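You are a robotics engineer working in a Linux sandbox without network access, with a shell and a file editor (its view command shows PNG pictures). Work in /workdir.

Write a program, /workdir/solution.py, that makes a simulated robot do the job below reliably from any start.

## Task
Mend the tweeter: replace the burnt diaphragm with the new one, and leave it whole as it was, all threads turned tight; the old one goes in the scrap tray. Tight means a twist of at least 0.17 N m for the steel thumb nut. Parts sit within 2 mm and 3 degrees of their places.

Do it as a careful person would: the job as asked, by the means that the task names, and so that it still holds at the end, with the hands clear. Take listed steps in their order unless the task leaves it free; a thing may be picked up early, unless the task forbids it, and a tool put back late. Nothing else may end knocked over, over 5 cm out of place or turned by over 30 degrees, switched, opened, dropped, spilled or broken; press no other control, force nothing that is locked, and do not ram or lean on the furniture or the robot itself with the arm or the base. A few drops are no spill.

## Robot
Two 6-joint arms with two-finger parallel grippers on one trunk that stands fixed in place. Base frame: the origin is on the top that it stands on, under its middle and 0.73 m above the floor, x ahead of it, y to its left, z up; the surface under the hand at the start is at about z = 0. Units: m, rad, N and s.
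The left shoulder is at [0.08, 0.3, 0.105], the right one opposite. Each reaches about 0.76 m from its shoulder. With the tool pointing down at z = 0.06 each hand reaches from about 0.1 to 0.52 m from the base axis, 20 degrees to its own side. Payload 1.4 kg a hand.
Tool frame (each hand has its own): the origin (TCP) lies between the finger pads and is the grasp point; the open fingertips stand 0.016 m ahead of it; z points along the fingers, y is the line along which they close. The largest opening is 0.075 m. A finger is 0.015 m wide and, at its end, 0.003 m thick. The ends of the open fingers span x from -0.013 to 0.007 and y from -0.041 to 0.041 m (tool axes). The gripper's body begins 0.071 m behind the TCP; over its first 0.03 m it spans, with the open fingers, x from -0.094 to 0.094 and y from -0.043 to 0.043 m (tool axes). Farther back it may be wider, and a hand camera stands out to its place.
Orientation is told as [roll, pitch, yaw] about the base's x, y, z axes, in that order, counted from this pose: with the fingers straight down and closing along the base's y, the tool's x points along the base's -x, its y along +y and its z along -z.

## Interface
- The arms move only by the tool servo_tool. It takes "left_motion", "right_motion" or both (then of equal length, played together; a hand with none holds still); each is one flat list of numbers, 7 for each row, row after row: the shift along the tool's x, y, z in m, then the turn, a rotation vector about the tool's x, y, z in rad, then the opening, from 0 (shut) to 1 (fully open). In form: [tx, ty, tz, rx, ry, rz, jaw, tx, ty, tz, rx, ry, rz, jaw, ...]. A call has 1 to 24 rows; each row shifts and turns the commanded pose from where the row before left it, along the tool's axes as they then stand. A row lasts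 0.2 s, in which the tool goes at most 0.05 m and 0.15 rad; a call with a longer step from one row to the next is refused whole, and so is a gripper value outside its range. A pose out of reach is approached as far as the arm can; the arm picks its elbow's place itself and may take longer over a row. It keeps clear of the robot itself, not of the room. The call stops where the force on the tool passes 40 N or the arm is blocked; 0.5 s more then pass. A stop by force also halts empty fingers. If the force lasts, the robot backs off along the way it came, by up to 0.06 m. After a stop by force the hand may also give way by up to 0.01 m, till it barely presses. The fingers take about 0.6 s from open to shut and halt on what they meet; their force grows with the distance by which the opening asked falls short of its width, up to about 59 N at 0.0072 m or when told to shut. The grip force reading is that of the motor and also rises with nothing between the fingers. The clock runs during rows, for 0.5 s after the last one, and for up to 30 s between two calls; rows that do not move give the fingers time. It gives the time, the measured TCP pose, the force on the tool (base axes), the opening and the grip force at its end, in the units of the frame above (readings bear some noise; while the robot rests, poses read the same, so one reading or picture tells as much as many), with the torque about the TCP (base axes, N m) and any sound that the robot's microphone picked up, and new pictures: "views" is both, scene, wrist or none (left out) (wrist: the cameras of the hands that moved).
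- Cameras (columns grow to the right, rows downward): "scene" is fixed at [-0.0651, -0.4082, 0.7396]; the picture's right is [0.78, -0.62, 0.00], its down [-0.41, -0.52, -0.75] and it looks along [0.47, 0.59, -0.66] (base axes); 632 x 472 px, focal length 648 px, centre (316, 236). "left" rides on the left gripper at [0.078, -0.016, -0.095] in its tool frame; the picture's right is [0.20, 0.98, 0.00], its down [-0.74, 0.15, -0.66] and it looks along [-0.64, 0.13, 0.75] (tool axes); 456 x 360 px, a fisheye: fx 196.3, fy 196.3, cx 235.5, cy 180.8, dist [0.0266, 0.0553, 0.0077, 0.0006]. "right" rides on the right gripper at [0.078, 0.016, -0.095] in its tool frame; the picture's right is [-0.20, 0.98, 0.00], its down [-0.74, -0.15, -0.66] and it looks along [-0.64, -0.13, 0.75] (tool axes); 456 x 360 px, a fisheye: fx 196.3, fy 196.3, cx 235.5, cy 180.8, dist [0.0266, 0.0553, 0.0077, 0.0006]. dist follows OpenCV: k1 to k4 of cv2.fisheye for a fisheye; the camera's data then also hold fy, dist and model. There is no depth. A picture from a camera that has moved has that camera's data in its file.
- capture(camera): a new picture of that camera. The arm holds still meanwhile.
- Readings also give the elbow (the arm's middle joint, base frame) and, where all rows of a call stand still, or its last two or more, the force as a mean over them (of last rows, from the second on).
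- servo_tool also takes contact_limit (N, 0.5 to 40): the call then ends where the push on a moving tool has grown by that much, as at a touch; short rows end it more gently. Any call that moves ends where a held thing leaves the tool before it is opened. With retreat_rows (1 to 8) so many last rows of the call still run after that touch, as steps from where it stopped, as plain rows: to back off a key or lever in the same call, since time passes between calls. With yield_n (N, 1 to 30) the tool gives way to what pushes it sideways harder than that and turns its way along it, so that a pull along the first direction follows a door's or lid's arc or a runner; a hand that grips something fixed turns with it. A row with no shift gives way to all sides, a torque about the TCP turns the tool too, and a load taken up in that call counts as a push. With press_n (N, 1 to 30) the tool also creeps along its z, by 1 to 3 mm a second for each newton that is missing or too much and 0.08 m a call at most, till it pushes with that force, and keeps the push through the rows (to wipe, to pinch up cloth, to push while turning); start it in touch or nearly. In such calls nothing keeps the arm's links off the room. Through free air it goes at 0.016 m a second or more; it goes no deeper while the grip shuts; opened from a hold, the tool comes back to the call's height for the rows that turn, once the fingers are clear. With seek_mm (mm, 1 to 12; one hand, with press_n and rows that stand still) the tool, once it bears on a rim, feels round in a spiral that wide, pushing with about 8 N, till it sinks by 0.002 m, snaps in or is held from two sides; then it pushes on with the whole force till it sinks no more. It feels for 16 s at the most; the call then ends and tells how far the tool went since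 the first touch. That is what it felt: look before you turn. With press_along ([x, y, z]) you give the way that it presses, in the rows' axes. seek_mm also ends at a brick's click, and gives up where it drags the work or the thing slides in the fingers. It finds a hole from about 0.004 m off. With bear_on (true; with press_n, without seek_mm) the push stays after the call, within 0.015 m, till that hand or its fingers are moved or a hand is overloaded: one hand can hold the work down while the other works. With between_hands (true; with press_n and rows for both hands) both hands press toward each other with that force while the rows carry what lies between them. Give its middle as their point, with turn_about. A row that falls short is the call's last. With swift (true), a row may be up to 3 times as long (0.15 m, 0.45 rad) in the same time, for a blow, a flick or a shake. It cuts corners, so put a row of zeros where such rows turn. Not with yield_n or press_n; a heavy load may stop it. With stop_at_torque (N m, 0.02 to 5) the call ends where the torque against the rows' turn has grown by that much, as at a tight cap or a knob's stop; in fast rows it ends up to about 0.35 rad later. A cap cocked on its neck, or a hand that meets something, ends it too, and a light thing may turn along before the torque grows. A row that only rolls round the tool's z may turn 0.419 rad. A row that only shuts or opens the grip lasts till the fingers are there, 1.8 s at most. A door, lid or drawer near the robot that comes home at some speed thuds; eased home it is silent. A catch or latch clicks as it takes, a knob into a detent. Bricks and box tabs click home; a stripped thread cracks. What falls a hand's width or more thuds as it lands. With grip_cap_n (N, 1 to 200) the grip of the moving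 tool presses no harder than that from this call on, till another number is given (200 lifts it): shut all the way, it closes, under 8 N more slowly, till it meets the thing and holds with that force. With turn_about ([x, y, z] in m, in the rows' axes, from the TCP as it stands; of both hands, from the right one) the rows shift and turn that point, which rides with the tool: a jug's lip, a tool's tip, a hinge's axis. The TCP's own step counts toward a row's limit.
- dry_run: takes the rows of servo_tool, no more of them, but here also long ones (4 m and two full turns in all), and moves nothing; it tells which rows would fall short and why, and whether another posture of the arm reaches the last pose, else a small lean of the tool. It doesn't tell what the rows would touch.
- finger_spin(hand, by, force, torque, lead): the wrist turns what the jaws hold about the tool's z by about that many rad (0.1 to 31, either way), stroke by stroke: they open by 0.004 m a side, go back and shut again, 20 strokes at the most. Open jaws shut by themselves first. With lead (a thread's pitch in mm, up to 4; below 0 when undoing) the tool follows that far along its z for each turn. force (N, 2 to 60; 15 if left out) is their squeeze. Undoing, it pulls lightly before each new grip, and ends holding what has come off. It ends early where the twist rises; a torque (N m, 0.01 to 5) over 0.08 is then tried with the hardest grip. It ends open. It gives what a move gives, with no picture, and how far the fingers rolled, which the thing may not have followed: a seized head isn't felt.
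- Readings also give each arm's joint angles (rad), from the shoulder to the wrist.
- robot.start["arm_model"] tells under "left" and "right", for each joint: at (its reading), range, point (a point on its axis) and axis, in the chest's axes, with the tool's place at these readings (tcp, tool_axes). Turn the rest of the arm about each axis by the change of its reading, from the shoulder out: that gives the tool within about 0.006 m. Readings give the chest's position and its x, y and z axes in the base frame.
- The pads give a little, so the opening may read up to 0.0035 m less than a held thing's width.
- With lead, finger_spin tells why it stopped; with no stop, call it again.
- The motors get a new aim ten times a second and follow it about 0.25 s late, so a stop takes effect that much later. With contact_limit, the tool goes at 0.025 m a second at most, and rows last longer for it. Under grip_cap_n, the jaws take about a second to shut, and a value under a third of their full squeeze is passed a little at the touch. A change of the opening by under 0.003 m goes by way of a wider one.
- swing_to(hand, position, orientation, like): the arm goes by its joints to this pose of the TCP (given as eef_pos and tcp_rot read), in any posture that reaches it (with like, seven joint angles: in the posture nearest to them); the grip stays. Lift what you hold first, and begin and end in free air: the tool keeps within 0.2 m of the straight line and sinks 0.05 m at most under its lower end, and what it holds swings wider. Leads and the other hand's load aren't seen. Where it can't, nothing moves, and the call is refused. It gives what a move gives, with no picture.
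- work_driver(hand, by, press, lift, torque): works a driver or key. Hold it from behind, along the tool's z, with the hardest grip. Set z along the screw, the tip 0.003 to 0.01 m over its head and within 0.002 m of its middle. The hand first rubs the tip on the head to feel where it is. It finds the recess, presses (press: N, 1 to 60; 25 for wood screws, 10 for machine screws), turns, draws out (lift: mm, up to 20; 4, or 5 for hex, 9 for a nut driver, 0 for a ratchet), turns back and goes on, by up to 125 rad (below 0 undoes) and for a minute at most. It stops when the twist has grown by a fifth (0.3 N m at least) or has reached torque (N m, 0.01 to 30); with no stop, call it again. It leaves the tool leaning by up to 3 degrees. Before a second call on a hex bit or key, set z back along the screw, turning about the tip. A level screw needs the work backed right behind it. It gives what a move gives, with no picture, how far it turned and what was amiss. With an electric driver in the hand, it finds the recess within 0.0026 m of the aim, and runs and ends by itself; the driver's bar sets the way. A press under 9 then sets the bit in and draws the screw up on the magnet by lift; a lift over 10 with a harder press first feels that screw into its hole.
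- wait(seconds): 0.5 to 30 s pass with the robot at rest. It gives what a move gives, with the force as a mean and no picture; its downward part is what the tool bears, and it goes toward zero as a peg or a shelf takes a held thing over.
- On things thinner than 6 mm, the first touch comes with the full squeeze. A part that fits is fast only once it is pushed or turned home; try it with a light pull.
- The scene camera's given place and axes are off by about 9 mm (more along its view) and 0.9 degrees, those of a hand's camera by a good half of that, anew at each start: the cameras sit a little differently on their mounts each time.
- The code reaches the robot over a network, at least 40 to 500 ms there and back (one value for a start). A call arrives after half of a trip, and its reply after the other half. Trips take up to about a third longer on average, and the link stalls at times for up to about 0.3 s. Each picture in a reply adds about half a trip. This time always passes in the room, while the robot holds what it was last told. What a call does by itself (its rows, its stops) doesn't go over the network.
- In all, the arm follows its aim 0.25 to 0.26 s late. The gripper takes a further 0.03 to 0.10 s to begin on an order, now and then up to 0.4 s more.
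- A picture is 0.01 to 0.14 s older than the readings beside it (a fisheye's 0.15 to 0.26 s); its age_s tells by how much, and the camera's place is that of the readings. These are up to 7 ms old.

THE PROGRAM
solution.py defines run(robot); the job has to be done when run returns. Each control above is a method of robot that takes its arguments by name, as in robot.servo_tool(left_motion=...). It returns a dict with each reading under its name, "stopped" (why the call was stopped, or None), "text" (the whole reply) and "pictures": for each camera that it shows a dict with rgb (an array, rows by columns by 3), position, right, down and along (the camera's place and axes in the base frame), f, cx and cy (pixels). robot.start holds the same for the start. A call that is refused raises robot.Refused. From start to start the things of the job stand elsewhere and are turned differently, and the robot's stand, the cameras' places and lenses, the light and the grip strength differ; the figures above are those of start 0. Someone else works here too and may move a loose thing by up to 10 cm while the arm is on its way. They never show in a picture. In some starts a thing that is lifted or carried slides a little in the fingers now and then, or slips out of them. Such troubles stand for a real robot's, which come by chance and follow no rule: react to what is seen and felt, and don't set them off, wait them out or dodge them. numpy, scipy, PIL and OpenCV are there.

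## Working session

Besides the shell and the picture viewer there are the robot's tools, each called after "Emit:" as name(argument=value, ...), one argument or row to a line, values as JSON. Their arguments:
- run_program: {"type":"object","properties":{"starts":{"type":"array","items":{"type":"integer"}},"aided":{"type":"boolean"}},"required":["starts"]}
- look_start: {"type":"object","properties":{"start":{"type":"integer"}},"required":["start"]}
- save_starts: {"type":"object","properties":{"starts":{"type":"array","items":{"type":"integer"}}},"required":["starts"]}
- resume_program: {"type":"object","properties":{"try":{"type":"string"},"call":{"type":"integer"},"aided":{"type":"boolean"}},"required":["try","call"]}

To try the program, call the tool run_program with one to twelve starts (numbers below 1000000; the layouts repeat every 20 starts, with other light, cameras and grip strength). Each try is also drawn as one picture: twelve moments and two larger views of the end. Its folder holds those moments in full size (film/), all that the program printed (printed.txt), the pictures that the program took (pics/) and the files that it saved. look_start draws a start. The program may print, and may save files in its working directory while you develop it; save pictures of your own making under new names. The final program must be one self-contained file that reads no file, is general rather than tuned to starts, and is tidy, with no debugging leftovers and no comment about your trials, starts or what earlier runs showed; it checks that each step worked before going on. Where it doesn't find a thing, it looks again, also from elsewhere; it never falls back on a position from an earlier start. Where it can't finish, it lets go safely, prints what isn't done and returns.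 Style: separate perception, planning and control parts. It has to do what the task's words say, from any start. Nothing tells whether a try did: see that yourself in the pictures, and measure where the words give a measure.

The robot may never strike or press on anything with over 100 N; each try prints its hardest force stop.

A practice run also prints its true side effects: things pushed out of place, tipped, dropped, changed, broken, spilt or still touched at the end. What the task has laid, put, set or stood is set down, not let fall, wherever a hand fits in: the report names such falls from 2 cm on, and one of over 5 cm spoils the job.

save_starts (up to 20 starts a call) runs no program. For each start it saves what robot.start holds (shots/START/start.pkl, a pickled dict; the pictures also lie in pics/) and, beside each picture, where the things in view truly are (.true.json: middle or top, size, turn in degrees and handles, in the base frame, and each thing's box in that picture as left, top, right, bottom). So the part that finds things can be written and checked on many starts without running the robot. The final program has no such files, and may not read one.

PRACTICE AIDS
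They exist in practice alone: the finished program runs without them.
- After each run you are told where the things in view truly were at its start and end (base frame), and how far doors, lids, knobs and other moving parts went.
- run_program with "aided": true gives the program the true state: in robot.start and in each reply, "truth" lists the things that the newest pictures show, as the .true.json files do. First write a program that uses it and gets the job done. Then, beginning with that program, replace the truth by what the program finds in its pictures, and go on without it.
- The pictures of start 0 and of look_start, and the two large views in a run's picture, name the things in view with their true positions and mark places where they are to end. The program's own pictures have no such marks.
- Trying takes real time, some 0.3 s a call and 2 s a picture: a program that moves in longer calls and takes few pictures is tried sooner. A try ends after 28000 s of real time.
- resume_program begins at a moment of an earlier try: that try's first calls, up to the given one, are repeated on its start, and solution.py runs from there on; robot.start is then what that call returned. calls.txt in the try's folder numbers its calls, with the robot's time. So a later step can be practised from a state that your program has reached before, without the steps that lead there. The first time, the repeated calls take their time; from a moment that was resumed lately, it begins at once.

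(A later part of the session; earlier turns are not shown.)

```bash
cd /workdir && cat src/d_planning.py src/e_control.py
```

```text
# ---------------------------------------------------------------------------------------------
# Planning
# ---------------------------------------------------------------------------------------------

TIPPING_LEAN = -0.7


def grip_pose(kind, pose, yaw, lean):
    """The tool's pose for holding a thing that has the given pose; `yaw` counts in the world."""
    tips, depth = kind.grip
    hand = hand_pose((0, 0, 0), yaw - yaw_of(pose), lean) @ frame((0.002, 0, -depth))
    return pose @ shifted(hand, UP * (tips - carry(hand, FINGERTIP * (1, 0, 1))[2]))


def head_grip_pose(nut_pose, yaw, lean):
    """The tool's pose for holding a nut by its head with the very fingertips."""
    return hand_pose(carry(nut_pose, UP * 0.0175), yaw, lean) @ frame((0.001, 0, -0.009))


def held_angle(thing):
    """The lean of the hand at which the thing it holds would be upright."""
    return np.arctan2(-thing.local[0, 2], -thing.local[2, 2])


def held_toppled(thing):
    return thing.kind is NUT and abs(held_angle(thing)) > 0.65


def loose_opening(kind):
    """The opening with which the fingers come and go."""
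    return min(kind.width + 0.012, MAX_OPENING)


class Planner:
    """Chooses grips, resting places, lookouts and ways."""

    def __init__(self, scene):
        self.scene, self.calibration = scene, scene.calibration
        self.linkage = scene.calibration.linkage

    def room(self, hand):
        """How far the joints are from their limits at this pose."""
        start = self.linkage.home.copy()
        start[0] = self.linkage.bearing(hand[:3, 3])
        return self.calibration.joints(hand, start)[1]

    def reachable(self, hand):
        """The pose with the fingers leaning outward as far as the arm needs to get there."""
        axis = np.cross(heading(self.linkage.bearing(hand[:3, 3])), UP)
        for _ in range(12):
            if self.room(hand) > 0.01:
                break
            hand = nudged(hand, np.r_[0, 0, 0, 0.05 * axis])
        return hand

    def yaw(self, hand):
        """The hand's heading, counted so that it runs on evenly over the wrist's range."""
        bearing = self.linkage.bearing(hand[:3, 3])
        return bearing + wrap(hand_yaw(hand) - bearing)

    def obstacles(self, ignoring):
        """Points on the things, on the arm's own stand, and on a fence behind the board."""
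        stand = [circle(0.065, z, self.linkage.points[0][:2])[:, :3] for z in (0.05, 0.1, 0.15)]
        fence = [(BOARD_HALF[0] + 0.02 + 0.6 * z, y, z) for z in np.arange(0, 0.25, 0.03)
                 for y in np.arange(-BOARD_HALF[1], BOARD_HALF[1], 0.03)]
        things = [thing.points for thing in self.scene.besides(ignoring)]
        return np.vstack(stand + things + [carry(self.scene.board, fence)])

    def best(self, choices, costs, opening, ignoring):
        """Of several choices, the one with the most room for hand and joints at the least cost.

        A choice is a tool pose, or several that all have to work; the first of them is given.
        """
        points, solids = self.obstacles(ignoring), fingers(opening) + [PALM, CAMERA]

        def ease(hand):
            higher = points[points[:, 2] > carry(hand, FINGERTIP * (1, 0, 1))[2] - 0.001]
            clearance = min(solid.distance(carry(inverse(hand), higher)).min() for solid in solids)
            swing = abs(self.yaw(hand) - self.linkage.bearing(hand[:3, 3]))
            return 100 * min(clearance, 0.012) - 0.1 * swing

        choices = [np.reshape(hands, (-1, 4, 4)) for hands in choices]
        scores = [min(map(ease, hands)) - cost for hands, cost in zip(choices, costs)]
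        best, best_score = None, -np.inf
        for index in np.argsort(scores)[::-1]:
            if scores[index] < best_score:
                break
            room = min(self.room(shifted(hand, UP * height))
                       for hand in choices[index] for height in (0, 0.03))
            score = scores[index] + 2 * min(room - 0.15, 0)
            if room > 0 and score > best_score:
                best, best_score = choices[index][0], score
        if best is None:
            raise Trouble("its place is out of reach")
        return best

    def yaws(self, pose):
        """Headings of the hand, in steps that include those of the studs."""
        first, step = yaw_of(self.scene.magnet.pose), np.pi / 12
        first += step * np.round((self.linkage.bearing(pose[:3, 3]) - first) / step)
        return first + step * np.arange(-7, 8)

    def grip(self, thing):
        """The tool's pose for taking a thing. The cover is taken so that two holes show."""
        kind, hands, costs = thing.kind, [], []
        if kind is NUT and thing.toppled:
            return self.tipping_grip(thing)
        leans = kind.leans if thing.pose[2, 2] > 0.98 else (0.2, 0.4, 0.0, 0.6, -0.2, -0.4)
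        for rank, lean in enumerate(leans):
            for yaw in self.yaws(thing.pose):
                askew = abs(wrap(yaw - yaw_of(thing.pose), STUD_ANGLES[1])) if kind is COVER else 0
                hand = grip_pose(kind, thing.pose, yaw, lean)
                if -0.5 < hand_lean(hand) < 0.7:
                    hands.append(hand)
                    costs.append(0.2 * rank + askew + 3 * abs(hand[2, 1]))
        return self.best(hands, costs, loose_opening(kind), thing)

    def landing(self, thing, place, alike=False):
        """The pose in which a held thing comes to a place; if `alike`, turned by thirds only."""
        in_hand = hand_yaw(thing.carrier.pose) - yaw_of(thing.pose)
        yaws = yaw_of(place) + STUD_ANGLES if alike else self.yaws(place) - in_hand
        hands = [upright(*place[:3, 3], yaw) @ inverse(thing.local) for yaw in yaws]
        return self.best(hands, np.zeros(len(hands)), loose_opening(thing.kind), thing) @ thing.local

    def free_places(self, thing, step):
        """Places on the board within easy reach, and the room that a thing would have at each."""
        scene, kind = self.scene, thing.kind
        x, y = (np.arange(-half, half, step) for half in BOARD_HALF - kind.radius - 0.02)
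        places = carry(scene.board, [(a, b, 0) for a in x for b in y])
        stretch = apart(places, self.linkage.points[0])
        places = places[(stretch > 0.2) & (stretch < 0.42)]
        return places, np.min([apart(places, other.middle) - other.kind.radius - kind.radius
                               - (0.015 if other.kind in (NEW, MAGNET) else 0)
                               for other in scene.besides(thing)], axis=0)

    def parking(self, thing):
        """The pose in which a held thing is set down, near the tweeter and with room round it."""
        if held_toppled(thing):
            return self.tipping_place(thing)
        places, room = self.free_places(thing, 0.01)
        cost = apart(places, self.scene.magnet.foot) + 10 * np.maximum(0.035 - room, 0)
        return self.landing(thing, upright(*places[cost.argmin()]))

    def tipping_grip(self, nut):
        """The tool's pose for taking a toppled nut, if possible leaning so that it can be turned up."""
        axis, hands, costs = nut.pose[:3, 2], [], []
        on_head = axis[2] < -0.7
        for yaw in self.yaws(nut.pose) if on_head else np.arctan2(axis[1], axis[0]) + (0, np.pi):
            for lean in TIPPING_LEAN + np.arange(9) * 0.15:
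                useful = lean < TIPPING_LEAN + 0.2 and (on_head or heading(yaw) @ axis > 0)
                hands.append(head_grip_pose(nut.pose, yaw, lean))
                costs.append(lean - TIPPING_LEAN if useful else 0.6 + 0.5 * abs(lean - 0.2))
        return self.best(hands, costs, loose_opening(NUT), nut)

    def tipping_place(self, nut):
        """The pose in which a toppled nut is put down: turned up by a quarter where the grip allows
        it, and placed so that the next grip will allow it."""
        angle = held_angle(nut)
        for tilt, most in ((0, 0.8), (np.pi / 2, 0.65), (-np.pi / 2, 0.65), (np.pi, 0.65)):
            lean = np.clip(wrap(angle - tilt), TIPPING_LEAN, most)
            if abs(wrap(angle - tilt - lean)) < 0.4:
                break
        places, room = self.free_places(nut, 0.035)
        choices, costs = [], []
        for place in places[room > min(0.035, room.max() - 0.01)]:
            for turned in (1.45, -1.45, 1.7, -1.7) if tilt else (0, 0.6, -0.6, 1.2, -1.2):
                yaw = self.linkage.bearing(place) + turned
                hand = hand_pose(place, yaw + np.pi * (tilt < 0), lean)
                pose = resting(NUT, (hand @ nut.local)[:3, :3], place)
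                following = head_grip_pose(pose, yaw, TIPPING_LEAN if tilt else NUT.leans[0])
                choices.append([pose @ inverse(nut.local), following])
                costs.append(apart(place, nut.foot))
        return self.best(choices, costs, loose_opening(NUT), nut) @ nut.local

    def into_tray(self, thing, tray):
        """The tool's pose for laying a thing in the tray, leaning as little as the reach allows."""
        floor, hands, costs = shifted(tray.pose, UP * (TRAY_WALL + 0.0015)), [], []
        for lean in np.arange(0.15, 0.9, 0.1):
            for yaw in self.yaws(floor)[3:-3]:
                hands.append(grip_pose(thing.kind, floor, yaw, lean))
                costs.append(lean)
        return self.best(hands, costs, thing.kind.width + 0.012, thing)

    def route(self, start, goal, load):
        """Tool poses that lead up, across over everything, and down to the goal."""
        hanging = FINGER[:4]
        if load:
            hanging = np.vstack([hanging, carry(load.local, load.kind.points)])
        sweep = 0.09 + 0.07 * max(abs(hand_lean(start)), abs(hand_lean(goal))) ** 2
        others = [(thing.foot, thing.kind.radius + sweep, thing.points[:, 2].max())
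                  for thing in self.scene.besides(load)]
        turned = self.yaw(goal) - self.yaw(start)
        step = gap(nudged(goal, np.r_[0, 0, 0, 0, 0, -turned]), start)
        count = int(max(norm(step[:3]) / 0.03, (abs(turned) + norm(step[3:])) / 0.14)) + 1
        poses = [nudged(nudged(start, step * share), np.r_[0, 0, 0, 0, 0, turned * share])
                 for share in np.linspace(0, 1, count + 1)]
        margin = 0.012 + max([0] + [thing.kind.height for thing in self.scene.things if thing.lost])
        lifts = []
        for pose in poses:
            level = max([BOARD_TOP + COVER.height] + [top for foot, reach, top in others
                                                      if apart(foot, pose[:3, 3]) < reach])
            lifts.append(max(level + margin - carry(pose, hanging)[:, 2].min(), 0))
        lifts = ndimage.maximum_filter1d(lifts, 3)
        return [self.reachable(shifted(pose, UP * lift)) for pose, lift in zip(poses, lifts)] + [goal]

    def stroke_range(self, nut):
        """The headings between which the hand can turn a nut."""
        ends = []
        for way in (-1, 1):
            yaw = self.linkage.bearing(nut.foot)
            while self.room(shifted(grip_pose(NUT, nut.pose, yaw + way * 0.05, NUT.leans[0]),
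                                    UP * 0.012)) > 0.03:
                yaw += way * 0.05
            ends.append(yaw)
        return ends

    def overviews(self):
        """Tool poses from which the camera sees the bench in front of the robot."""
        return [hand_pose((0.24, 0.2, 0.19), -0.4, 0.3), hand_pose((0.27, 0.08, 0.19), -0.7, 0.3),
                hand_pose((0.28, 0.26, 0.18), 0.2, 0.25), hand_pose((0.33, -0.02, 0.17), -0.9, 0.45)]

    def survey(self):
        """Tool poses round the tweeter, varied enough to teach the calibration."""
        stations = (((-0.02, 0.12, 0.135), 0.0), ((-0.02, 0.1, 0.13), 0.9), ((-0.04, 0.2, 0.12), 0.3),
                    ((-0.02, 0.04, 0.125), 0.7), ((-0.02, 0.03, 0.125), -0.7),
                    ((-0.02, 0.05, 0.125), -2.0), ((-0.06, 0.15, 0.085), -1.2))
        return [hand_pose(self.scene.magnet.foot + offset, yaw, 0.1) for offset, yaw in stations]

    def lookouts(self, place):
        """Tool poses for seeking a thing: first round the place where it was, then farther off."""
        bearing = self.linkage.bearing(place)
        height = 0.16 if apart(place, self.scene.magnet.foot) < 0.12 else 0.14
        near = [hand_pose(np.r_[place[:2], height] - 0.02 * heading(bearing + turned),
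                          bearing + turned, 0.25) for turned in (0, 1.3, -1.3)]
        return [hand for hand in near if self.room(hand) > 0] + self.overviews()


# ---------------------------------------------------------------------------------------------
# Control
# ---------------------------------------------------------------------------------------------

class Arm:
    """Moves the left arm. All poses are true ones; the calibration turns them into readings."""

    def __init__(self, robot, calibration):
        self.robot, self.calibration, self.linkage = robot, calibration, calibration.linkage
        self.load = None
        self.note(robot.start)
        self.command, self.asked = self.read, MAX_OPENING

    def note(self, reply):
        axes = Rotation.from_euler("xyz", reply["left_tcp_rot"]).as_matrix() @ TOOL_DOWN
        self.read = frame(reply["left_eef_pos"], axes)
        told = np.array(reply["left_joint angles"])[self.linkage.used]
        self.joints = self.linkage.solve(self.read, told)[0]
        self.opening, self.grip_force = reply["left_opening"], reply["left_grip_force"]
        self.torque = reply["left_ft_torque"][2]
        self.refresh()

    def refresh(self):
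        self.pose = self.calibration.tool(self.joints)

    @property
    def aim(self):
        """Where the tool would be if it followed its command exactly."""
        return self.calibration.tool(self.linkage.solve(self.command, self.joints)[0])

    def holds(self, kind):
        return self.grip_force > 5 and abs(self.opening - kind.width) < 0.005

    def play(self, steps, **options):
        """Plays steps of a pose, or None to stand still, and an opening. Tells why it stopped."""
        limit = 0.44 if options.get("swift") else 0.149
        joints, command, rows = self.joints, self.command, []
        for pose, opening in steps:
            goal = command
            if pose is not None:
                joints, room = self.calibration.joints(pose, joints)
                if room < -0.008:
                    raise Trouble("the way leads out of the arm's reach")
                goal = self.linkage.chain(joints)[0]
            for following in between(command, goal, 0.049, limit):
                step, command = inverse(command) @ following, following
                rows.append(np.r_[step[:3, 3], turn_vector(step[:3, :3]), opening / MAX_OPENING])
        self.command, self.asked = command, steps[-1][1]
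        for first in range(0, len(rows), 24):
            reply = self.robot.servo_tool(left_motion=np.ravel(rows[first:first + 24]).tolist(),
                                          **options)
            self.note(reply)
            if reply["stopped"] or "out of reach" in reply["text"]:
                self.command = self.read
                return reply["stopped"] or "out of reach"
        return None

    def move(self, *poses, pace=0.03, opening=None):
        """Takes the command through poses; a new opening is taken up after the first of them."""
        steps, start, asked = [], self.aim, self.asked
        for pose in poses:
            steps += [(step, asked) for step in between(start, pose, pace, 0.14)]
            start, asked = pose, opening or asked
        stopped = self.play(steps + [(None, asked)])
        if self.load and not self.holds(self.load.kind):
            raise Trouble("it slipped from the fingers")
        if stopped:
            raise Trouble("the arm was stopped on its way")

    def approach(self, target, pace=0.01):
        """Moves the command by what the tool lacks to the target, which makes up for its sag."""
        self.move(nudged(self.aim, gap(target, self.pose)), pace=pace)

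    def descend(self, target, heights):
        """Lowers the tool in steps above a pose, always making up for most of what it is off.

        It never turns back on the way, so the joints' friction keeps its sense.
        """
        above = self.pose[2, 3] - target[2, 3]
        for height in heights:
            off = gap(shifted(target, UP * above), self.pose)
            off[2] = min(off[2] * 0.7, (above - height) / 2) / 0.7
            self.move(shifted(nudged(self.aim, 0.7 * off), UP * (height - above)), pace=0.006)
            above = height

    def settle(self, target, tolerance=0.001):
        """Brings the tool itself, not only its command, to the target."""
        for _ in range(3):
            error = gap(target, self.pose)
            if norm(error[:2]) < tolerance and abs(error[2]) < 0.0012 and norm(error[3:]) < 0.015:
                break
            self.approach(target)

    def set_fingers(self, opening):
        self.play([(None, opening)] * 2)

    def picture(self):
        picture = self.robot.capture(camera="left")["pictures"]["left"]
        return View(picture, self.opening, self.calibration.mount())

    def stow_other_arm(self):
        """Draws the idle right hand back and aside."""
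        self.robot.servo_tool(right_motion=[0.03, -0.012, -0.008, 0, 0, 0, 1] * 4)
```

```bash
cd /workdir && cat src/f_job.py
```

```text
# ---------------------------------------------------------------------------------------------
# The job
# ---------------------------------------------------------------------------------------------

LIGHT_SQUEEZE = 0.0035
FIRM_SQUEEZE = 0.007
TIGHT_STOP = 0.38
TRIES = 8
SEAT_LEADS = {NEW: POLE_HEIGHT, CAP: 0.006, COVER: 0.016, NUT: 0.0065}
SEAT_TOLERANCES = {NEW: 0.0015, CAP: 0.0015, COVER: 0.0018, NUT: 0.0025}
SEARCH_PATTERN = [np.zeros(3)] * 3 + [0.0012 * heading(sixths * np.pi / 3)
                                      for sixths in (0, 3, 1, 4, 2, 5)]


class Job:
    """Does the repair with the left hand, looking and checking as it goes."""

    def __init__(self, robot):
        calibration = Calibration(robot.start)
        self.arm, self.scene = Arm(robot, calibration), Scene(calibration)
        self.planner = Planner(self.scene)

    # Looking

    def look(self, **options):
        view = self.arm.picture()
        self.scene.observe(view, self.arm.joints, **options)
        self.arm.refresh()
        return view

    def travel(self, goal, opening=None):
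        arm = self.arm
        sag = UP * max(arm.aim[2, 3] - arm.pose[2, 3], 0)
        route = self.planner.route(arm.pose, goal, arm.load)
        arm.move(*[shifted(pose, sag) for pose in route], opening=opening)

    def survey(self):
        """Finds the board and the tweeter, and learns the arm's errors. Gives the old parts."""
        arm, scene = self.arm, self.scene
        arm.stow_other_arm()
        for lookout in self.planner.overviews():
            arm.move(shifted(arm.aim, UP * max(0.15 - arm.aim[2, 3], 0)), lookout)
            view = arm.picture()
            if ((scene.board is not None or scene.find_board(view, arm.joints))
                    and scene.find_tweeter(view, arm.joints)):
                break
        else:
            raise Trouble("the tweeter is not in sight")
        arm.refresh()
        stack = [scene.add(kind, scene.seat(kind), scene.magnet) for kind in (COVER, CAP, BURNT)]
        nuts = [scene.add(NUT, scene.seat(NUT, stud), scene.magnet) for stud in range(3)]
        for station in self.planner.survey():
            self.travel(station)
            view = self.look(windows=(14, 8, 4, 2.5, 2), tips=True)
            if apart(view.eye, scene.magnet.foot) < 0.14:
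                scene.find_studs(view)
        if len(scene.stud_turns) < 3:
            raise Trouble("the thumb nuts are not in sight")
        return stack, nuts

    def seek(self, thing, skip=0):
        """Looks for a thing from here, and then from one lookout after another."""
        scene, thing.lost = self.scene, True
        lookouts = [None] + self.planner.lookouts(thing.middle)
        for lookout in lookouts[skip:] + lookouts[1:skip]:
            if lookout is not None:
                self.travel(lookout, MAX_OPENING)
            view = self.look()
            if (scene.find_tweeter(view, self.arm.joints) if thing is scene.magnet
                    else scene.search(view, thing)):
                thing.lost = False
                return
        raise Trouble(f"the {thing.kind.name} is not in sight")

    def spot(self, thing, reach=0.008):
        """Corrects the place of a thing from a new picture."""
        scene, view = self.scene, self.look()
        if thing.carrier is scene.magnet:
            agree, sought = view.tweeter_support
            if sought > 30 and agree < 0.3 * sought:
                scene.magnet.lost = True
                raise Trouble("the tweeter is not where it was")
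            return
        pose, axis = scene.locate(view, thing, reach), thing.pose[:3, 2]
        if pose is None:
            thing.lost = True
            raise Trouble(f"the {thing.kind.name} is not where it was")
        thing.put(pose)
        if pose[:3, 2] @ axis < 0.9:
            raise Trouble(f"the {thing.kind.name} does not rest as it seemed to")

    def sits(self, thing, seat):
        """Whether a new picture shows the thing well centred in its seat."""
        scene = self.scene
        thing.put(seat, scene.magnet)
        view = self.look()
        pose = scene.centre(view, thing, 0.008) if thing.kind is NUT else scene.locate(view, thing)
        return pose is not None and apart(pose[:3, 3], thing.foot) < SEAT_TOLERANCES[thing.kind]

    # Taking and setting down

    def reach_for(self, thing, hand=None):
        """Brings the open fingers round a thing, watching that it stays where it is."""
        arm, kind = self.arm, thing.kind
        grip = inverse(thing.pose) @ (self.planner.grip(thing) if hand is None else hand)
        above = kind.height - kind.grip[0] + 0.005
        self.travel(shifted(thing.pose @ grip, UP * (above + 0.015)), loose_opening(kind))
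        self.spot(thing, 0.015)
        arm.approach(shifted(thing.pose @ grip, UP * (above + 0.005)))
        self.spot(thing)
        arm.descend(thing.pose @ grip, (above, 0.005, 0.0))
        if not thing.toppled:
            self.spot(thing)
        arm.settle(thing.pose @ grip, 0.0012)

    def take(self, thing):
        """Grips a thing, learns how it lies in the hand, and lifts it clear."""
        arm, kind = self.arm, thing.kind
        self.reach_for(thing)
        arm.set_fingers(kind.width - (FIRM_SQUEEZE if kind is COVER else LIGHT_SQUEEZE))
        if not arm.holds(kind):
            raise Trouble("the fingers did not meet it")
        if not thing.toppled:
            self.spot(thing, 0.005)
        on_studs = kind is COVER and apart(thing.foot, self.scene.magnet.foot) < 0.02
        thing.put(thing.pose, arm)
        arm.load, start = thing, arm.pose
        for height in (0.006, 0.014, 0.028) if on_studs else (0.014,):
            arm.approach(shifted(start, UP * height), pace=0.006)

    def check_grip(self, thing):
        """Looks how the held thing lies in the fingers. Tells whether it is as it was taken."""
        pose = self.scene.in_hand(self.look(), thing, self.arm.pose)
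        if pose is None:
            return False
        change = gap(pose, thing.pose)
        steady = norm(change[:3]) < 0.002 and norm(change[3:5]) < 0.05
        if thing.kind is COVER or not steady:
            thing.put(pose, self.arm)
        return steady

    def let_go(self, pose, carrier=None):
        """Opens the fingers and rises from the thing, which is left in the given pose."""
        arm, thing = self.arm, self.arm.load
        arm.load = None
        thing.put(pose, carrier)
        arm.set_fingers(loose_opening(thing.kind))
        arm.approach(shifted(arm.pose, UP * (thing.kind.height - thing.kind.grip[0] + 0.012)))

    def press(self, hand, depth, pace=0.005):
        """Lowers the command till it lies `depth` below the given pose of the tool."""
        aim = nudged(self.arm.aim, gap(hand, self.arm.pose))
        aim[2, 3] = hand[2, 3] - depth
        self.arm.move(aim, pace=pace)

    def set_down(self, thing):
        """Puts the held thing on a free place of the board."""
        place, toppled = self.planner.parking(thing), held_toppled(thing)
        self.travel(shifted(place, UP * 0.015) @ inverse(thing.local))
        if not toppled:
            self.check_grip(thing)
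        self.press(place @ inverse(thing.local), 0.002)
        self.let_go(shifted(place, np.r_[(thing.foot - place[:3, 3])[:2], 0]))
        if toppled:
            self.travel(self.planner.lookouts(thing.middle)[0])
            self.seek(thing)
        else:
            self.spot(thing)

    def stand_up(self, nut):
        """Turns a nut that has fallen over up again, by a quarter each time."""
        for _ in range(5):
            if not nut.toppled:
                return
            self.take(nut)
            self.set_down(nut)
        raise Trouble("it does not stay upright")

    def insert(self, thing, seat):
        """Brings the held thing down into a seat that guides it over the last of the way."""
        arm, magnet, lead = self.arm, self.scene.magnet, SEAT_LEADS[thing.kind]
        clear = BOARD_TOP + STUD_TOP + 0.01 - seat[2, 3]
        seat = inverse(magnet.pose) @ seat

        def hand(offset=0.0):
            return shifted(magnet.pose @ seat, offset) @ inverse(thing.local)

        def lacking():
            return arm.pose[2, 3] - hand()[2, 3]

        def check_grip():
            if not self.check_grip(thing):
                raise Trouble("it has slid in the fingers")

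        self.travel(hand(UP * (clear + 0.006)))
        check_grip()
        if clear > lead + 0.02:
            arm.descend(hand(), (clear - 0.002, lead + 0.018))
        for count, offset in enumerate(SEARCH_PATTERN):
            arm.approach(hand(offset + UP * (lead + 0.012)))
            if count == 0 or thing.kind is not NUT:
                check_grip()
            arm.descend(hand(offset), lead + np.array([0.008, 0.005, 0.002, -0.004]))
            if lacking() > lead - 0.0025:
                arm.move(shifted(arm.aim, -UP * 0.002))
            if lacking() < lead - 0.0025:
                break
            if thing.kind is NUT:
                # Standing on the stud's end, the nut is at a known height: a picture tells the rest.
                pose = self.scene.gauge(self.look(), thing, BOARD_TOP + STUD_TOP)
                if pose is None:
                    raise Trouble("it has slid in the fingers")
                thing.put(pose, arm)
        else:
            raise Trouble("it does not find its seat")
        enough = 0.002 if thing.kind is NUT else 0.0013
        for _ in range(5):
            if lacking() > 0.008:
                arm.descend(hand(), (0.007,))
            arm.move(shifted(arm.aim, -UP * (lacking() + 0.001)), pace=0.004)
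            for _ in range(2):
                if lacking() > enough:
                    self.wiggle()
            if lacking() <= enough:
                return
            arm.approach(hand(UP * 0.011))
            self.check_grip(thing)
        raise Trouble("it does not go down into its seat")

    def wiggle(self):
        """Works the held thing round and to and fro, a little beyond the joints' friction."""
        middle = self.arm.aim
        outward = heading(self.planner.linkage.bearing(middle[:3, 3]))
        self.arm.move(*[nudged(middle, np.r_[0.004 * np.sin(phase) * outward
                                             + 0.0025 * np.cos(phase) * np.cross(UP, outward),
                                             0.02 * np.sin(2 * phase) * UP])
                        for phase in np.arange(12) * np.pi / 6], middle)

    # Turning the nuts

    def stroke(self, nut, start, end, squeeze, press=0.0, **options):
        """Takes a new grip at one heading and turns the nut to another. Tells why it stopped."""
        arm, loose, shut = self.arm, loose_opening(NUT), NUT.width - squeeze

        def arc(first, last, pace, rise, opening):
            shares = np.linspace(0, 1, int(np.ceil(abs(last - first) / pace)) + 1)[1:]
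            return [(shifted(grip_pose(NUT, nut.pose, first + (last - first) * share, NUT.leans[0]),
                             UP * rise(share)), opening) for share in shares]

        yaw = self.planner.yaw(arm.aim)
        steps = [(grip_pose(NUT, nut.pose, yaw, NUT.leans[0]), arm.asked), (None, loose)]
        steps += arc(yaw, start, 0.42, lambda share: 0, loose) + [(None, loose), (None, shut)]
        travel = THREAD_PITCH * (end - start) / (2 * np.pi)
        if options:
            arm.play(steps, swift=True)
            stopped = arm.play(arc(start, end, 0.1, lambda share: travel * share - press, shut),
                               **options)
        else:
            stopped = arm.play(steps + arc(start, end, 0.42, lambda share: travel * share - press,
                                           shut), swift=True)
        if not arm.holds(NUT):
            raise Trouble("the fingers did not meet it")
        lowest = self.scene.seat(NUT)[2, 3]
        height = np.clip(nut.foot[2] + travel, lowest, lowest + THREAD_LENGTH)
        nut.put(upright(*nut.foot[:2], height), self.scene.magnet)
        return stopped

    def comes_off(self, nut):
        """Pulls lightly on the gripped nut. Tells whether it follows."""
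        arm, start, aim = self.arm, self.arm.pose, self.arm.aim
        arm.move(shifted(aim, UP * 0.016), pace=0.005)
        if arm.pose[2, 3] - start[2, 3] < 0.0075:
            return False
        nut.put(arm.pose @ inverse(start) @ nut.pose, arm)
        arm.load = nut
        return True

    def reach_for_nut(self, nut):
        bearing = self.planner.linkage.bearing(nut.foot)
        self.reach_for(nut, grip_pose(NUT, nut.pose, bearing, NUT.leans[0]))

    def unscrew(self, nut):
        self.reach_for_nut(nut)
        low, high = self.planner.stroke_range(nut)
        top = self.scene.seat(NUT)[2, 3] + THREAD_LENGTH
        for _ in range(24):
            self.stroke(nut, low, high, LIGHT_SQUEEZE)
            if nut.foot[2] > top - 0.3 * THREAD_PITCH and self.comes_off(nut):
                return
        raise Trouble("it does not come off its stud")

    def run_down(self, nut):
        """Spins a nut from the start of its thread till it is nearly down."""
        low, high = self.planner.stroke_range(nut)
        nearly = self.scene.seat(NUT)[2, 3] + 0.15 * THREAD_PITCH
        while (left := 2 * np.pi * (nut.foot[2] - nearly) / THREAD_PITCH) > 1:
            self.stroke(nut, high, max(low, high - left), LIGHT_SQUEEZE, press=0.003)

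    def tighten(self, nut):
        """Turns a nut on till a firm stroke is stopped, and the next one is stopped at once."""
        start, resisted = np.mean(self.planner.stroke_range(nut)) + 1.15, False
        for _ in range(24):
            stopped = self.stroke(nut, start, start - 2.3, FIRM_SQUEEZE, press=0.002,
                                  stop_at_torque=TIGHT_STOP)
            slid = not stopped and self.arm.torque > 0.3
            halted = bool(stopped) and "torque" in stopped
            if resisted and (slid or halted and start - self.planner.yaw(self.arm.pose) < 1.0):
                return
            resisted = slid or halted
        raise Trouble("it does not get tight")

    # The steps of the repair. Each goes on from wherever its thing is.

    def take_out(self, thing):
        scene = self.scene
        if thing.kind is NUT and thing.carrier is scene.magnet:
            self.unscrew(thing)
        elif scene.perched(thing) or apart(thing.middle, scene.magnet.foot) < MAGNET.radius + 0.02:
            self.take(thing)
        if self.arm.load is thing:
            self.set_down(thing)
        if thing.kind is NUT:
            self.stand_up(thing)

    def scrap(self, thing):
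        arm, tray = self.arm, self.scene.tray
        if thing.carrier is tray:
            return
        self.take(thing)
        self.travel(shifted(self.planner.into_tray(thing, tray), UP * 0.04))
        self.spot(tray, 0.015)
        hand = self.planner.into_tray(thing, tray)
        arm.approach(shifted(hand, UP * 0.035))
        self.press(hand, 0.001, pace=0.007)
        self.let_go(thing.pose)
        self.seek(thing)
        if thing.carrier is not tray:
            raise Trouble("it does not lie in the tray")

    def put_in(self, thing):
        kind, scene = thing.kind, self.scene
        if scene.perched(thing):
            self.take(thing)
            self.set_down(thing)
        self.take(thing)
        seat = self.planner.landing(thing, scene.seat(kind), alike=kind is COVER)
        self.insert(thing, seat)
        self.let_go(thing.pose, scene.magnet)
        if not self.sits(thing, upright(*scene.seat(kind)[:3, 3], yaw_of(seat))):
            raise Trouble("it does not sit in its place")

    def screw_on(self, nut):
        arm, scene = self.arm, self.scene
        if nut.carrier is scene.magnet:
            self.reach_for_nut(nut)
        else:
            self.stand_up(nut)
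            self.take(nut)
            start = shifted(scene.seat(NUT, scene.free_studs(nut)[0]), UP * THREAD_LENGTH)
            start = inverse(scene.magnet.pose) @ self.planner.landing(nut, start)
            self.insert(nut, scene.magnet.pose @ start)
            view, start = self.look(), scene.magnet.pose @ start
            seen = scene.gauge(view, nut, start[2, 3])
            if seen is None or apart(seen[:3, 3], start[:3, 3]) > 0.0025:
                raise Trouble("it is not on its stud")
            arm.load = None
            nut.put(start, scene.magnet)
            arm.set_fingers(loose_opening(NUT))
            self.run_down(nut)
        self.tighten(nut)
        arm.load, seat = nut, upright(*nut.foot[:2], scene.seat(NUT)[2, 3])
        self.let_go(seat, scene.magnet)
        if not self.sits(nut, seat):
            raise Trouble("it is not down on the cover")

    def recover(self, thing, trouble):
        """After a mishap, whatever is no longer safe in the fingers has to be sought anew."""
        arm = self.arm
        print(f"{thing.kind.name}: {trouble}")
        if arm.load and arm.holds(arm.load.kind):
            return
        if arm.load:
            thing.put(upright(*thing.foot[:2], BOARD_TOP))
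        if arm.load or thing.kind is NUT or thing.carrier is not self.scene.magnet:
            thing.lost = True
        arm.load = None
        arm.set_fingers(max(arm.asked, loose_opening(thing.kind)))

    def attempt(self, step, thing):
        """Does a step, and does it again where it did not work out."""
        for count in range(TRIES):
            try:
                if self.arm.load:
                    self.set_down(self.arm.load)
                for other in [self.scene.magnet] + self.scene.things:
                    if other.lost:
                        self.seek(other, max(count - 1, 0) % 4)
                return step(thing)
            except Trouble as trouble:
                self.recover(thing, trouble)
        raise Trouble(f"the {thing.kind.name} could not be handled")

    def steps(self):
        scene = self.scene
        (cover, cap, burnt), nuts = self.survey()
        new, scene.tray = (scene.add(kind, scene.magnet.pose) for kind in (NEW, TRAY))
        new.lost = scene.tray.lost = True
        return ([(self.take_out, thing) for thing in nuts + [cover, cap]] + [(self.scrap, burnt)]
                + [(self.put_in, thing) for thing in (new, cap, cover)]
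                + [(self.screw_on, nut) for nut in nuts])

    def run(self):
        for step in self.steps():
            self.attempt(*step)
        self.travel(self.planner.overviews()[0], MAX_OPENING)


def run(robot):
    Job(robot).run()
```

```bash
cd /workdir && cat dev/wrap.py dev/views.py dev/drops.py dev/stub.py dev/ed.py dev/build.py; cat solution.py
```

```text
"""Development only: runs the built program with logging, and compares its beliefs with the truth."""
import sys,os,time,traceback,types,pickle
import numpy as np
from rec import Rec
NAMES={'thumb nut':'steel thumb nut','damper cap':'yellow damper cap','magnet':'horn tweeter magnet'}
def f(a,k=1000,n=1): return ' '.join(f'{x*k:.{n}f}' for x in np.ravel(a))
def go(robot,source=None,resume=None,hook=None):
    P=types.ModuleType('prog');sys.modules['prog']=P;src=source or open('/workdir/dev/prog.py').read();open('prog_used.py','w').write(src);exec(compile(src,'prog_used.py','exec'),P.__dict__)
    r=Rec(robot,resume);S=open('sum.txt','w',buffering=1);J=[None];clock=[0]
    def say(*a): print(*a,file=S);r.say('   >',*a)
    def W():
        s=J[0].scene;m=r.truth['horn tweeter magnet'][0]
        return P.upright(*s.magnet.foot[:2],0,P.yaw_of(s.board))@P.inverse(P.upright(*m['centre'][:2],0))
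    def err(t,pose=None):
        T=r.truth.get(NAMES.get(t.kind.name,t.kind.name))
        if not T or 'horn tweeter magnet' not in r.truth: return ''
        pose=t.pose if pose is None else pose;w=W();c=P.carry(P.inverse(w),P.carry(pose,P.UP*t.kind.height/2));x=min(T,key=lambda x:np.linalg.norm(x['centre']-c))
        o=f"e[{f(c-x['centre'])}] z{x['foot_top_z'][0]*1000:.0f}"+(f" TILT{x['tilt']}" if x['tilt']>1 else '')
        if t.kind is P.COVER: o+=' dy%.1f'%np.degrees(P.wrap(P.yaw_of(P.inverse(w)@pose)-np.radians(x['yaw']+90),2*np.pi/3))
        if t.kind is P.NUT and abs(x['foot_top_z'][0]-0.078)<0.006: o+=' yaw%.0f'%x['yaw']
        return o
    def after(cls,name,fn):
        old=getattr(cls,name)
        def new(self,*a,**k):
            res=old(self,*a,**k);fn(self,res,*a,**k);return res
        setattr(cls,name,new)
    def before(cls,name,fn):
        old=getattr(cls,name)
        def new(self,*a,**k):
            fn(self,*a,**k);return old(self,*a,**k)
        setattr(cls,name,new)
    after(P.Job,'__init__',lambda s,res,*a:J.__setitem__(0,s))
    def noted(s,res,reply): clock[0]=reply['clock']
    after(P.Arm,'note',noted)
    def played(s,res,*a,**k):
        z=s.pose[:3,2];r.say('     at',f(s.pose[:3,3]),'yaw %.2f'%P.hand_yaw(s.pose),'lag',f(P.gap(s.aim,s.pose)[:3]),err(s.load) if s.load else '')
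        if res and 'torque' not in res: say(f'#{r.n} STOP',res[:150])
    after(P.Arm,'play',played)
    B=open('beliefs.pkl','wb')
    def looked(s,v,**k):
        sc=s.scene;pickle.dump(dict(n=r.n,cam=v.pose,mount=v.mount,opening=v.opening,truth=dict(r.truth),board=sc.board,magnet=sc.magnet.pose,lost=[t.lost for t in sc.things],
            things=[(t.kind.name,t.pose,'arm' if t.carrier is s.arm else 'magnet' if t.carrier is sc.magnet else 'tray' if t.carrier else None) for t in sc.things]),B);B.flush()
        r.say(f'     look #{r.n} b{v.board_support[0]}/{v.board_support[1]} t{v.tweeter_support[0]}/{v.tweeter_support[1]} tips{v.tips_seen}')
        if v.tweeter_support[1]>20 and v.tweeter_support[0]<0.6*v.tweeter_support[1] or v.board_support[1]>20 and v.board_support[0]<0.6*v.board_support[1]: say(f'#{r.n} WEAK b{v.board_support[0]}/{v.board_support[1]} t{v.tweeter_support[0]}/{v.tweeter_support[1]}')
    after(P.Job,'look',looked)
    def sup(v): return '%d/%d+%d/%d'%getattr(v,'fit_support',(0,0,0,0))
    after(P.Scene,'locate',lambda s,res,v,t,*a,**k:say(f'#{r.n} loc',t.kind.name.split()[-1][:5],sup(v),'NONE '+err(t) if res is None else f"d[{f((res-t.pose)[:2,3])}] "+err(t,res)+(' axis '+f(res[:3,2],1,2) if res[2,2]<0.99 else '')))
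    after(P.Scene,'in_hand',lambda s,res,v,t,*a,**k:say(f'#{r.n} held',sup(v),'NONE '+err(t) if res is None else f"d[{f(P.gap(res,t.pose)[:3])}|{f(P.gap(res,t.pose)[3:],57.3)}] "+err(t,res)))
    after(P.Scene,'gauge',lambda s,res,v,t,h:say(f'#{r.n} gauge','NONE' if res is None else f"d[{f((res-t.pose)[:3,3])}] "+err(t,res)))
    after(P.Scene,'search',lambda s,res,v,t:say(f'#{r.n} search',t.kind.name,res,f(t.middle,1000,0),'axis',f(t.pose[:3,2],1,2),err(t)))
    after(P.Job,'sits',lambda s,res,t,*a:say(f'#{r.n} sits',res,err(t)))
    def surveyed(s,res):
        c=s.scene.calibration;say('survey board',f(s.scene.board[:2,3]),f(P.yaw_of(s.scene.board),57.3),'studs',f(np.array(s.scene.stud_turns)-P.yaw_of(s.scene.board),57.3),'magnet',f(P.carry(P.inverse(s.scene.board),s.scene.magnet.foot)[:2]),'mount',f(c.state[c.MOUNT]))
    after(P.Job,'survey',surveyed)
    for name in ('take_out','scrap','put_in','screw_on'):
        before(P.Job,name,lambda s,t,*a,name=name:say(f'== #{r.n} t{clock[0]:.0f} {name} {t.kind.name} at',f(t.foot,1000,0)))
    after(P.Job,'take',lambda s,res,t:say(f'#{r.n} taken o{s.arm.opening} g{s.arm.grip_force} yaw%.2f'%P.hand_yaw(s.arm.pose),err(t)))
    after(P.Job,'press',lambda s,res,*a,**k:say(f'#{r.n} press',f(P.gap(s.arm.pose,a[0])[:3]),err(s.arm.load) if s.arm.load else ''))
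    after(P.Job,'insert',lambda s,res,t,*a,**k:say(f'#{r.n} inserted',err(t)))
    after(P.Job,'unscrew',lambda s,res,t:say(f'#{r.n} off g{s.arm.grip_force}',err(t)))
    def stroked(s,res,nut,*a,**k):
        (say if 'stop_at_torque' in k else r.say)(f'#{r.n} stroke g{s.arm.grip_force:.0f} T{s.arm.torque}',(res or '')[:18],err(nut))
    after(P.Job,'stroke',stroked)
    if hasattr(P.Job,'recover'): before(P.Job,'recover',lambda s,t,*a:say(f'!! #{r.n} RECOVER',*a,err(t)))
    def dump(s,*a):
        sc=s.scene;c=sc.calibration
        pickle.dump(dict(n=r.n,state=c.state,cov=c.covariance,board=sc.board,magnet=sc.magnet.pose,turns=sc.stud_turns,command=s.arm.command,asked=s.arm.asked,
            things=[(t.kind.name,t.local,None if t.carrier is None else 'magnet' if t.carrier is sc.magnet else 'tray' if t.carrier is sc.tray else 'arm',getattr(t,'lost',False)) for t in sc.things]),open(f'state{r.n}.pkl','wb'))
    before(P.Job,'attempt',dump);P.dump=dump
    if hasattr(P.Job,'wiggle'): after(P.Job,'wiggle',lambda s,res:say(f'#{r.n} wiggle',f(s.arm.load.foot[2]),err(s.arm.load)))
    if hasattr(P.Arm,'descend'): after(P.Arm,'descend',lambda s,res,T,h:say(f'#{r.n} descend',f(s.pose[:3,3]-T[:3,3]),err(s.load)) if s.load else None)
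    if hook: hook(P,r,say,err)
    t0=time.process_time()
    try: P.run(r)
    except Exception: say('CRASH',' | '.join(l.strip() for l in traceback.format_exc().split('\n') if 'prog_used' in l or 'solution' in l or l[:1] not in ' T')[-500:],repr(sys.exc_info()[1]))
    say(f'END #{r.n} t{clock[0]:.0f} cpu{time.process_time()-t0:.0f}')

def restore(P,r,job,run,n):
    """Gives a fresh job the beliefs that an earlier try had after call n."""
    from rec import load
    D=pickle.load(open(f'/workdir/runs/{run}/state{n}.pkl','rb'));L=load(run)[:n+1];sc=job.scene;c=sc.calibration;a=job.arm
    for nm,kw,rep in L[1:]: pickle.dump((nm,kw,rep),r.f);r.note(rep)
    r.n=n;r.old=[];c.state,c.covariance=D['state'],D['cov'];sc.board=D['board'];sc.magnet=P.Thing(P.MAGNET,D['magnet']);sc.stud_turns=D['turns']
    a.note([x[2] for x in L if 'left_opening' in x[2]][-1]);a.command,a.asked=D['command'],D['asked']
    K={k.name:k for k in (P.COVER,P.CAP,P.BURNT,P.NUT,P.NEW,P.TRAY)}
    for name,local,carrier,lost in D['things']:
        t=sc.add(K[name],local);t.carrier=carrier;t.lost=lost
        if carrier=='arm': a.load=t
        if t.kind is P.TRAY: sc.tray=t
    for t in sc.things: t.carrier={None:None,'magnet':sc.magnet,'arm':a,'tray':sc.tray}[t.carrier]
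"""views('014_start42') -> list of looks; scene(d) -> (view, Scene) with the beliefs of that moment"""
import sys,os,glob;sys.path.insert(0,'/workdir/dev')
from off import *
K={k.name:k for k in (P.COVER,P.CAP,P.BURNT,P.NUT,P.NEW,P.TRAY)}
def views(run):
    f=f'/workdir/v/views_{run}.pkl'
    if os.path.exists(f): return pickle.load(open(f,'rb'))
    L=load(run);D=[];g=open(f'/workdir/runs/{run}/beliefs.pkl','rb')
    while True:
        try: d=pickle.load(g)
        except EOFError: return D
        d['pic']=L[d['n']][2]['pictures']['left'];d['run']=run;D.append(d)
def runs(*pats): return [r.split('/')[-1] for p in pats for r in sorted(glob.glob('/workdir/runs/'+p))]
def scene(d):
    v=P.View(d['pic'],d['opening'],d['mount']);v.pose=d['cam'];s=P.Scene(None);s.board=d['board'];s.magnet=P.Thing(P.MAGNET,d['magnet']);arm=types.SimpleNamespace(pose=v.tool)
    for i,(n,p,c) in enumerate(d['things']):
        t=s.add(K[n],p,{'arm':arm,'magnet':s.magnet}.get(c));t.lost=d.get('lost',[False]*9)[i];t.held=c=='arm'
        if t.kind is P.TRAY: s.tray=t
    return v,s
def truth(d,name):
    m=d['truth']['horn tweeter magnet'][0];W=P.upright(*d['magnet'][:2,3],0,P.yaw_of(d['board']))@P.inverse(P.upright(*m['centre'][:2],0))
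    return [(P.carry(W,np.array(t['centre'])),t) for t in d['truth'][wrap.NAMES.get(name,name)]]
def at(run,n): return [d for d in views(run) if d['n']==n][0]
"""Development only: lets things fall on purpose on their way, to try the recoveries."""
import os,numpy as np,wrap
from wrap import f
def make(plan,limit=1150,last=12,near=(0,0.09)):
  def hook(P,r,say,err):
    st=int(os.getcwd().split('start')[-1]);rng=np.random.default_rng(st);left=dict(plan(st));cur=[None,0];armed=[None]
    oa=P.Job.attempt
    def attempt(s,step,thing):
        cur[0]=cur[1];cur[1]+=1
        if cur[0]>=last: raise SystemExit
        return oa(s,step,thing)
    P.Job.attempt=attempt
    ot=P.Job.travel;op=P.Arm.play;on=P.Arm.note
    def note(s,rep):
        on(s,rep)
        if rep.get('clock',0)>limit: raise SystemExit
    P.Arm.note=note
    def travel(s,goal,opening=None):
        a=s.arm;m=s.scene.magnet.foot
        if a.load and left.get(cur[0],0)>0 and not P.held_toppled(a.load) and min(P.apart(a.load.foot,m),P.apart(goal[:3,3],m))<0.06 and (cur[0]<6)==(P.apart(a.load.foot,m)<0.06):
            left[cur[0]]-=1;armed[0]=(m,rng.uniform(*near))
        return ot(s,goal,opening)
    P.Job.travel=travel
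    def play(s,steps,**k):
        if not armed[0]: return op(s,steps,**k)
        (m,d),armed[0]=armed[0],None;t=s.load;feet=np.array([(p@t.local)[:3,3] for p,o in steps if p is not None])
        i=int(np.argmin(np.abs(P.apart(feet,m)-d)+5*np.maximum(min(0.1,feet[:,2].max()-0.002)-feet[:,2],0)));i=max(i-1,0);w=min(t.kind.width+0.008,0.075);shut=steps[0][1]
        op(s,steps[:i]+[(p,w) for p,o in steps[i:i+2]]+[(None,w)]*6+[(None,shut-0.004)]*2)
        r.capture(camera='scene');T=min(r.truth[wrap.NAMES.get(t.kind.name,t.kind.name)],key=lambda x:P.apart(x['centre'],t.foot)+(abs(x['centre'][2]-0.089)<0.002 and x['tilt']<1 and abs(P.apart(x['centre'],r.truth['horn tweeter magnet'][0]['centre'])-0.043)<0.002))
        say(f'@{r.n} DROP',t.kind.name,'from d%.0f z%.0f'%(P.apart(t.foot,m)*1000,t.foot[2]*1000),'to',f(np.subtract(T['centre'],r.truth['horn tweeter magnet'][0]['centre'])[:2],1000,0),'z%.0f'%(T['centre'][2]*1000),'tilt',T['tilt'])
    P.Arm.play=play
    run=P.run
    def guarded(robot):
        try: run(robot)
        except SystemExit: pass
    P.run=guarded
  return hook
import sys; sys.path.insert(0,'/workdir/dev'); import wrap
def run(robot): wrap.go(robot)
A,B,C,D,E,F=['/workdir/src/'+n for n in ('a_geometry.py','b_things.py','c_perception.py','d_planning.py','e_control.py','f_job.py')]
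def sub(path,a,b):
    s=open(path).read();assert s.count(a)==1,(path,a[:80],s.count(a));open(path,'w').write(s.replace(a,b))
def func(path,name,new,indent=''):
    """replaces the def/class of that name (up to the next blank line followed by same-or-less indent)"""
    import re
    s=open(path).read();m=list(re.finditer(r'^'+indent+r'(def|class) '+name+r'\b',s,re.M));assert len(m)==1,(name,len(m));i=m[0].start()
    e=re.search(r'\n\n+(?= {0,%d}\S)'%len(indent),s[i:]);j=i+e.start() if e else len(s.rstrip('\n'))
    open(path,'w').write(s[:i]+new.strip('\n')+s[j:])
def meth(path,name,new): func(path,name,new,'    ')
import glob
def source(): return ''.join(open(f).read() for f in sorted(glob.glob('/workdir/src/*.py')))
if __name__=='__main__': open('/workdir/dev/prog.py','w').write(source())
import sys; sys.path.insert(0,'/workdir/dev'); import wrap, drops
def plan(st):
    first={0:0,1:0,2:0,3:0,4:3,5:3,6:4,7:5,8:6,9:6,10:7,11:8}[st%12]
    return {k:2 if k>5 else 1 for k in range(first,9)}
hook=drops.make(plan,limit=1200,last=9)
def run(robot): wrap.go(robot,hook=hook)
```

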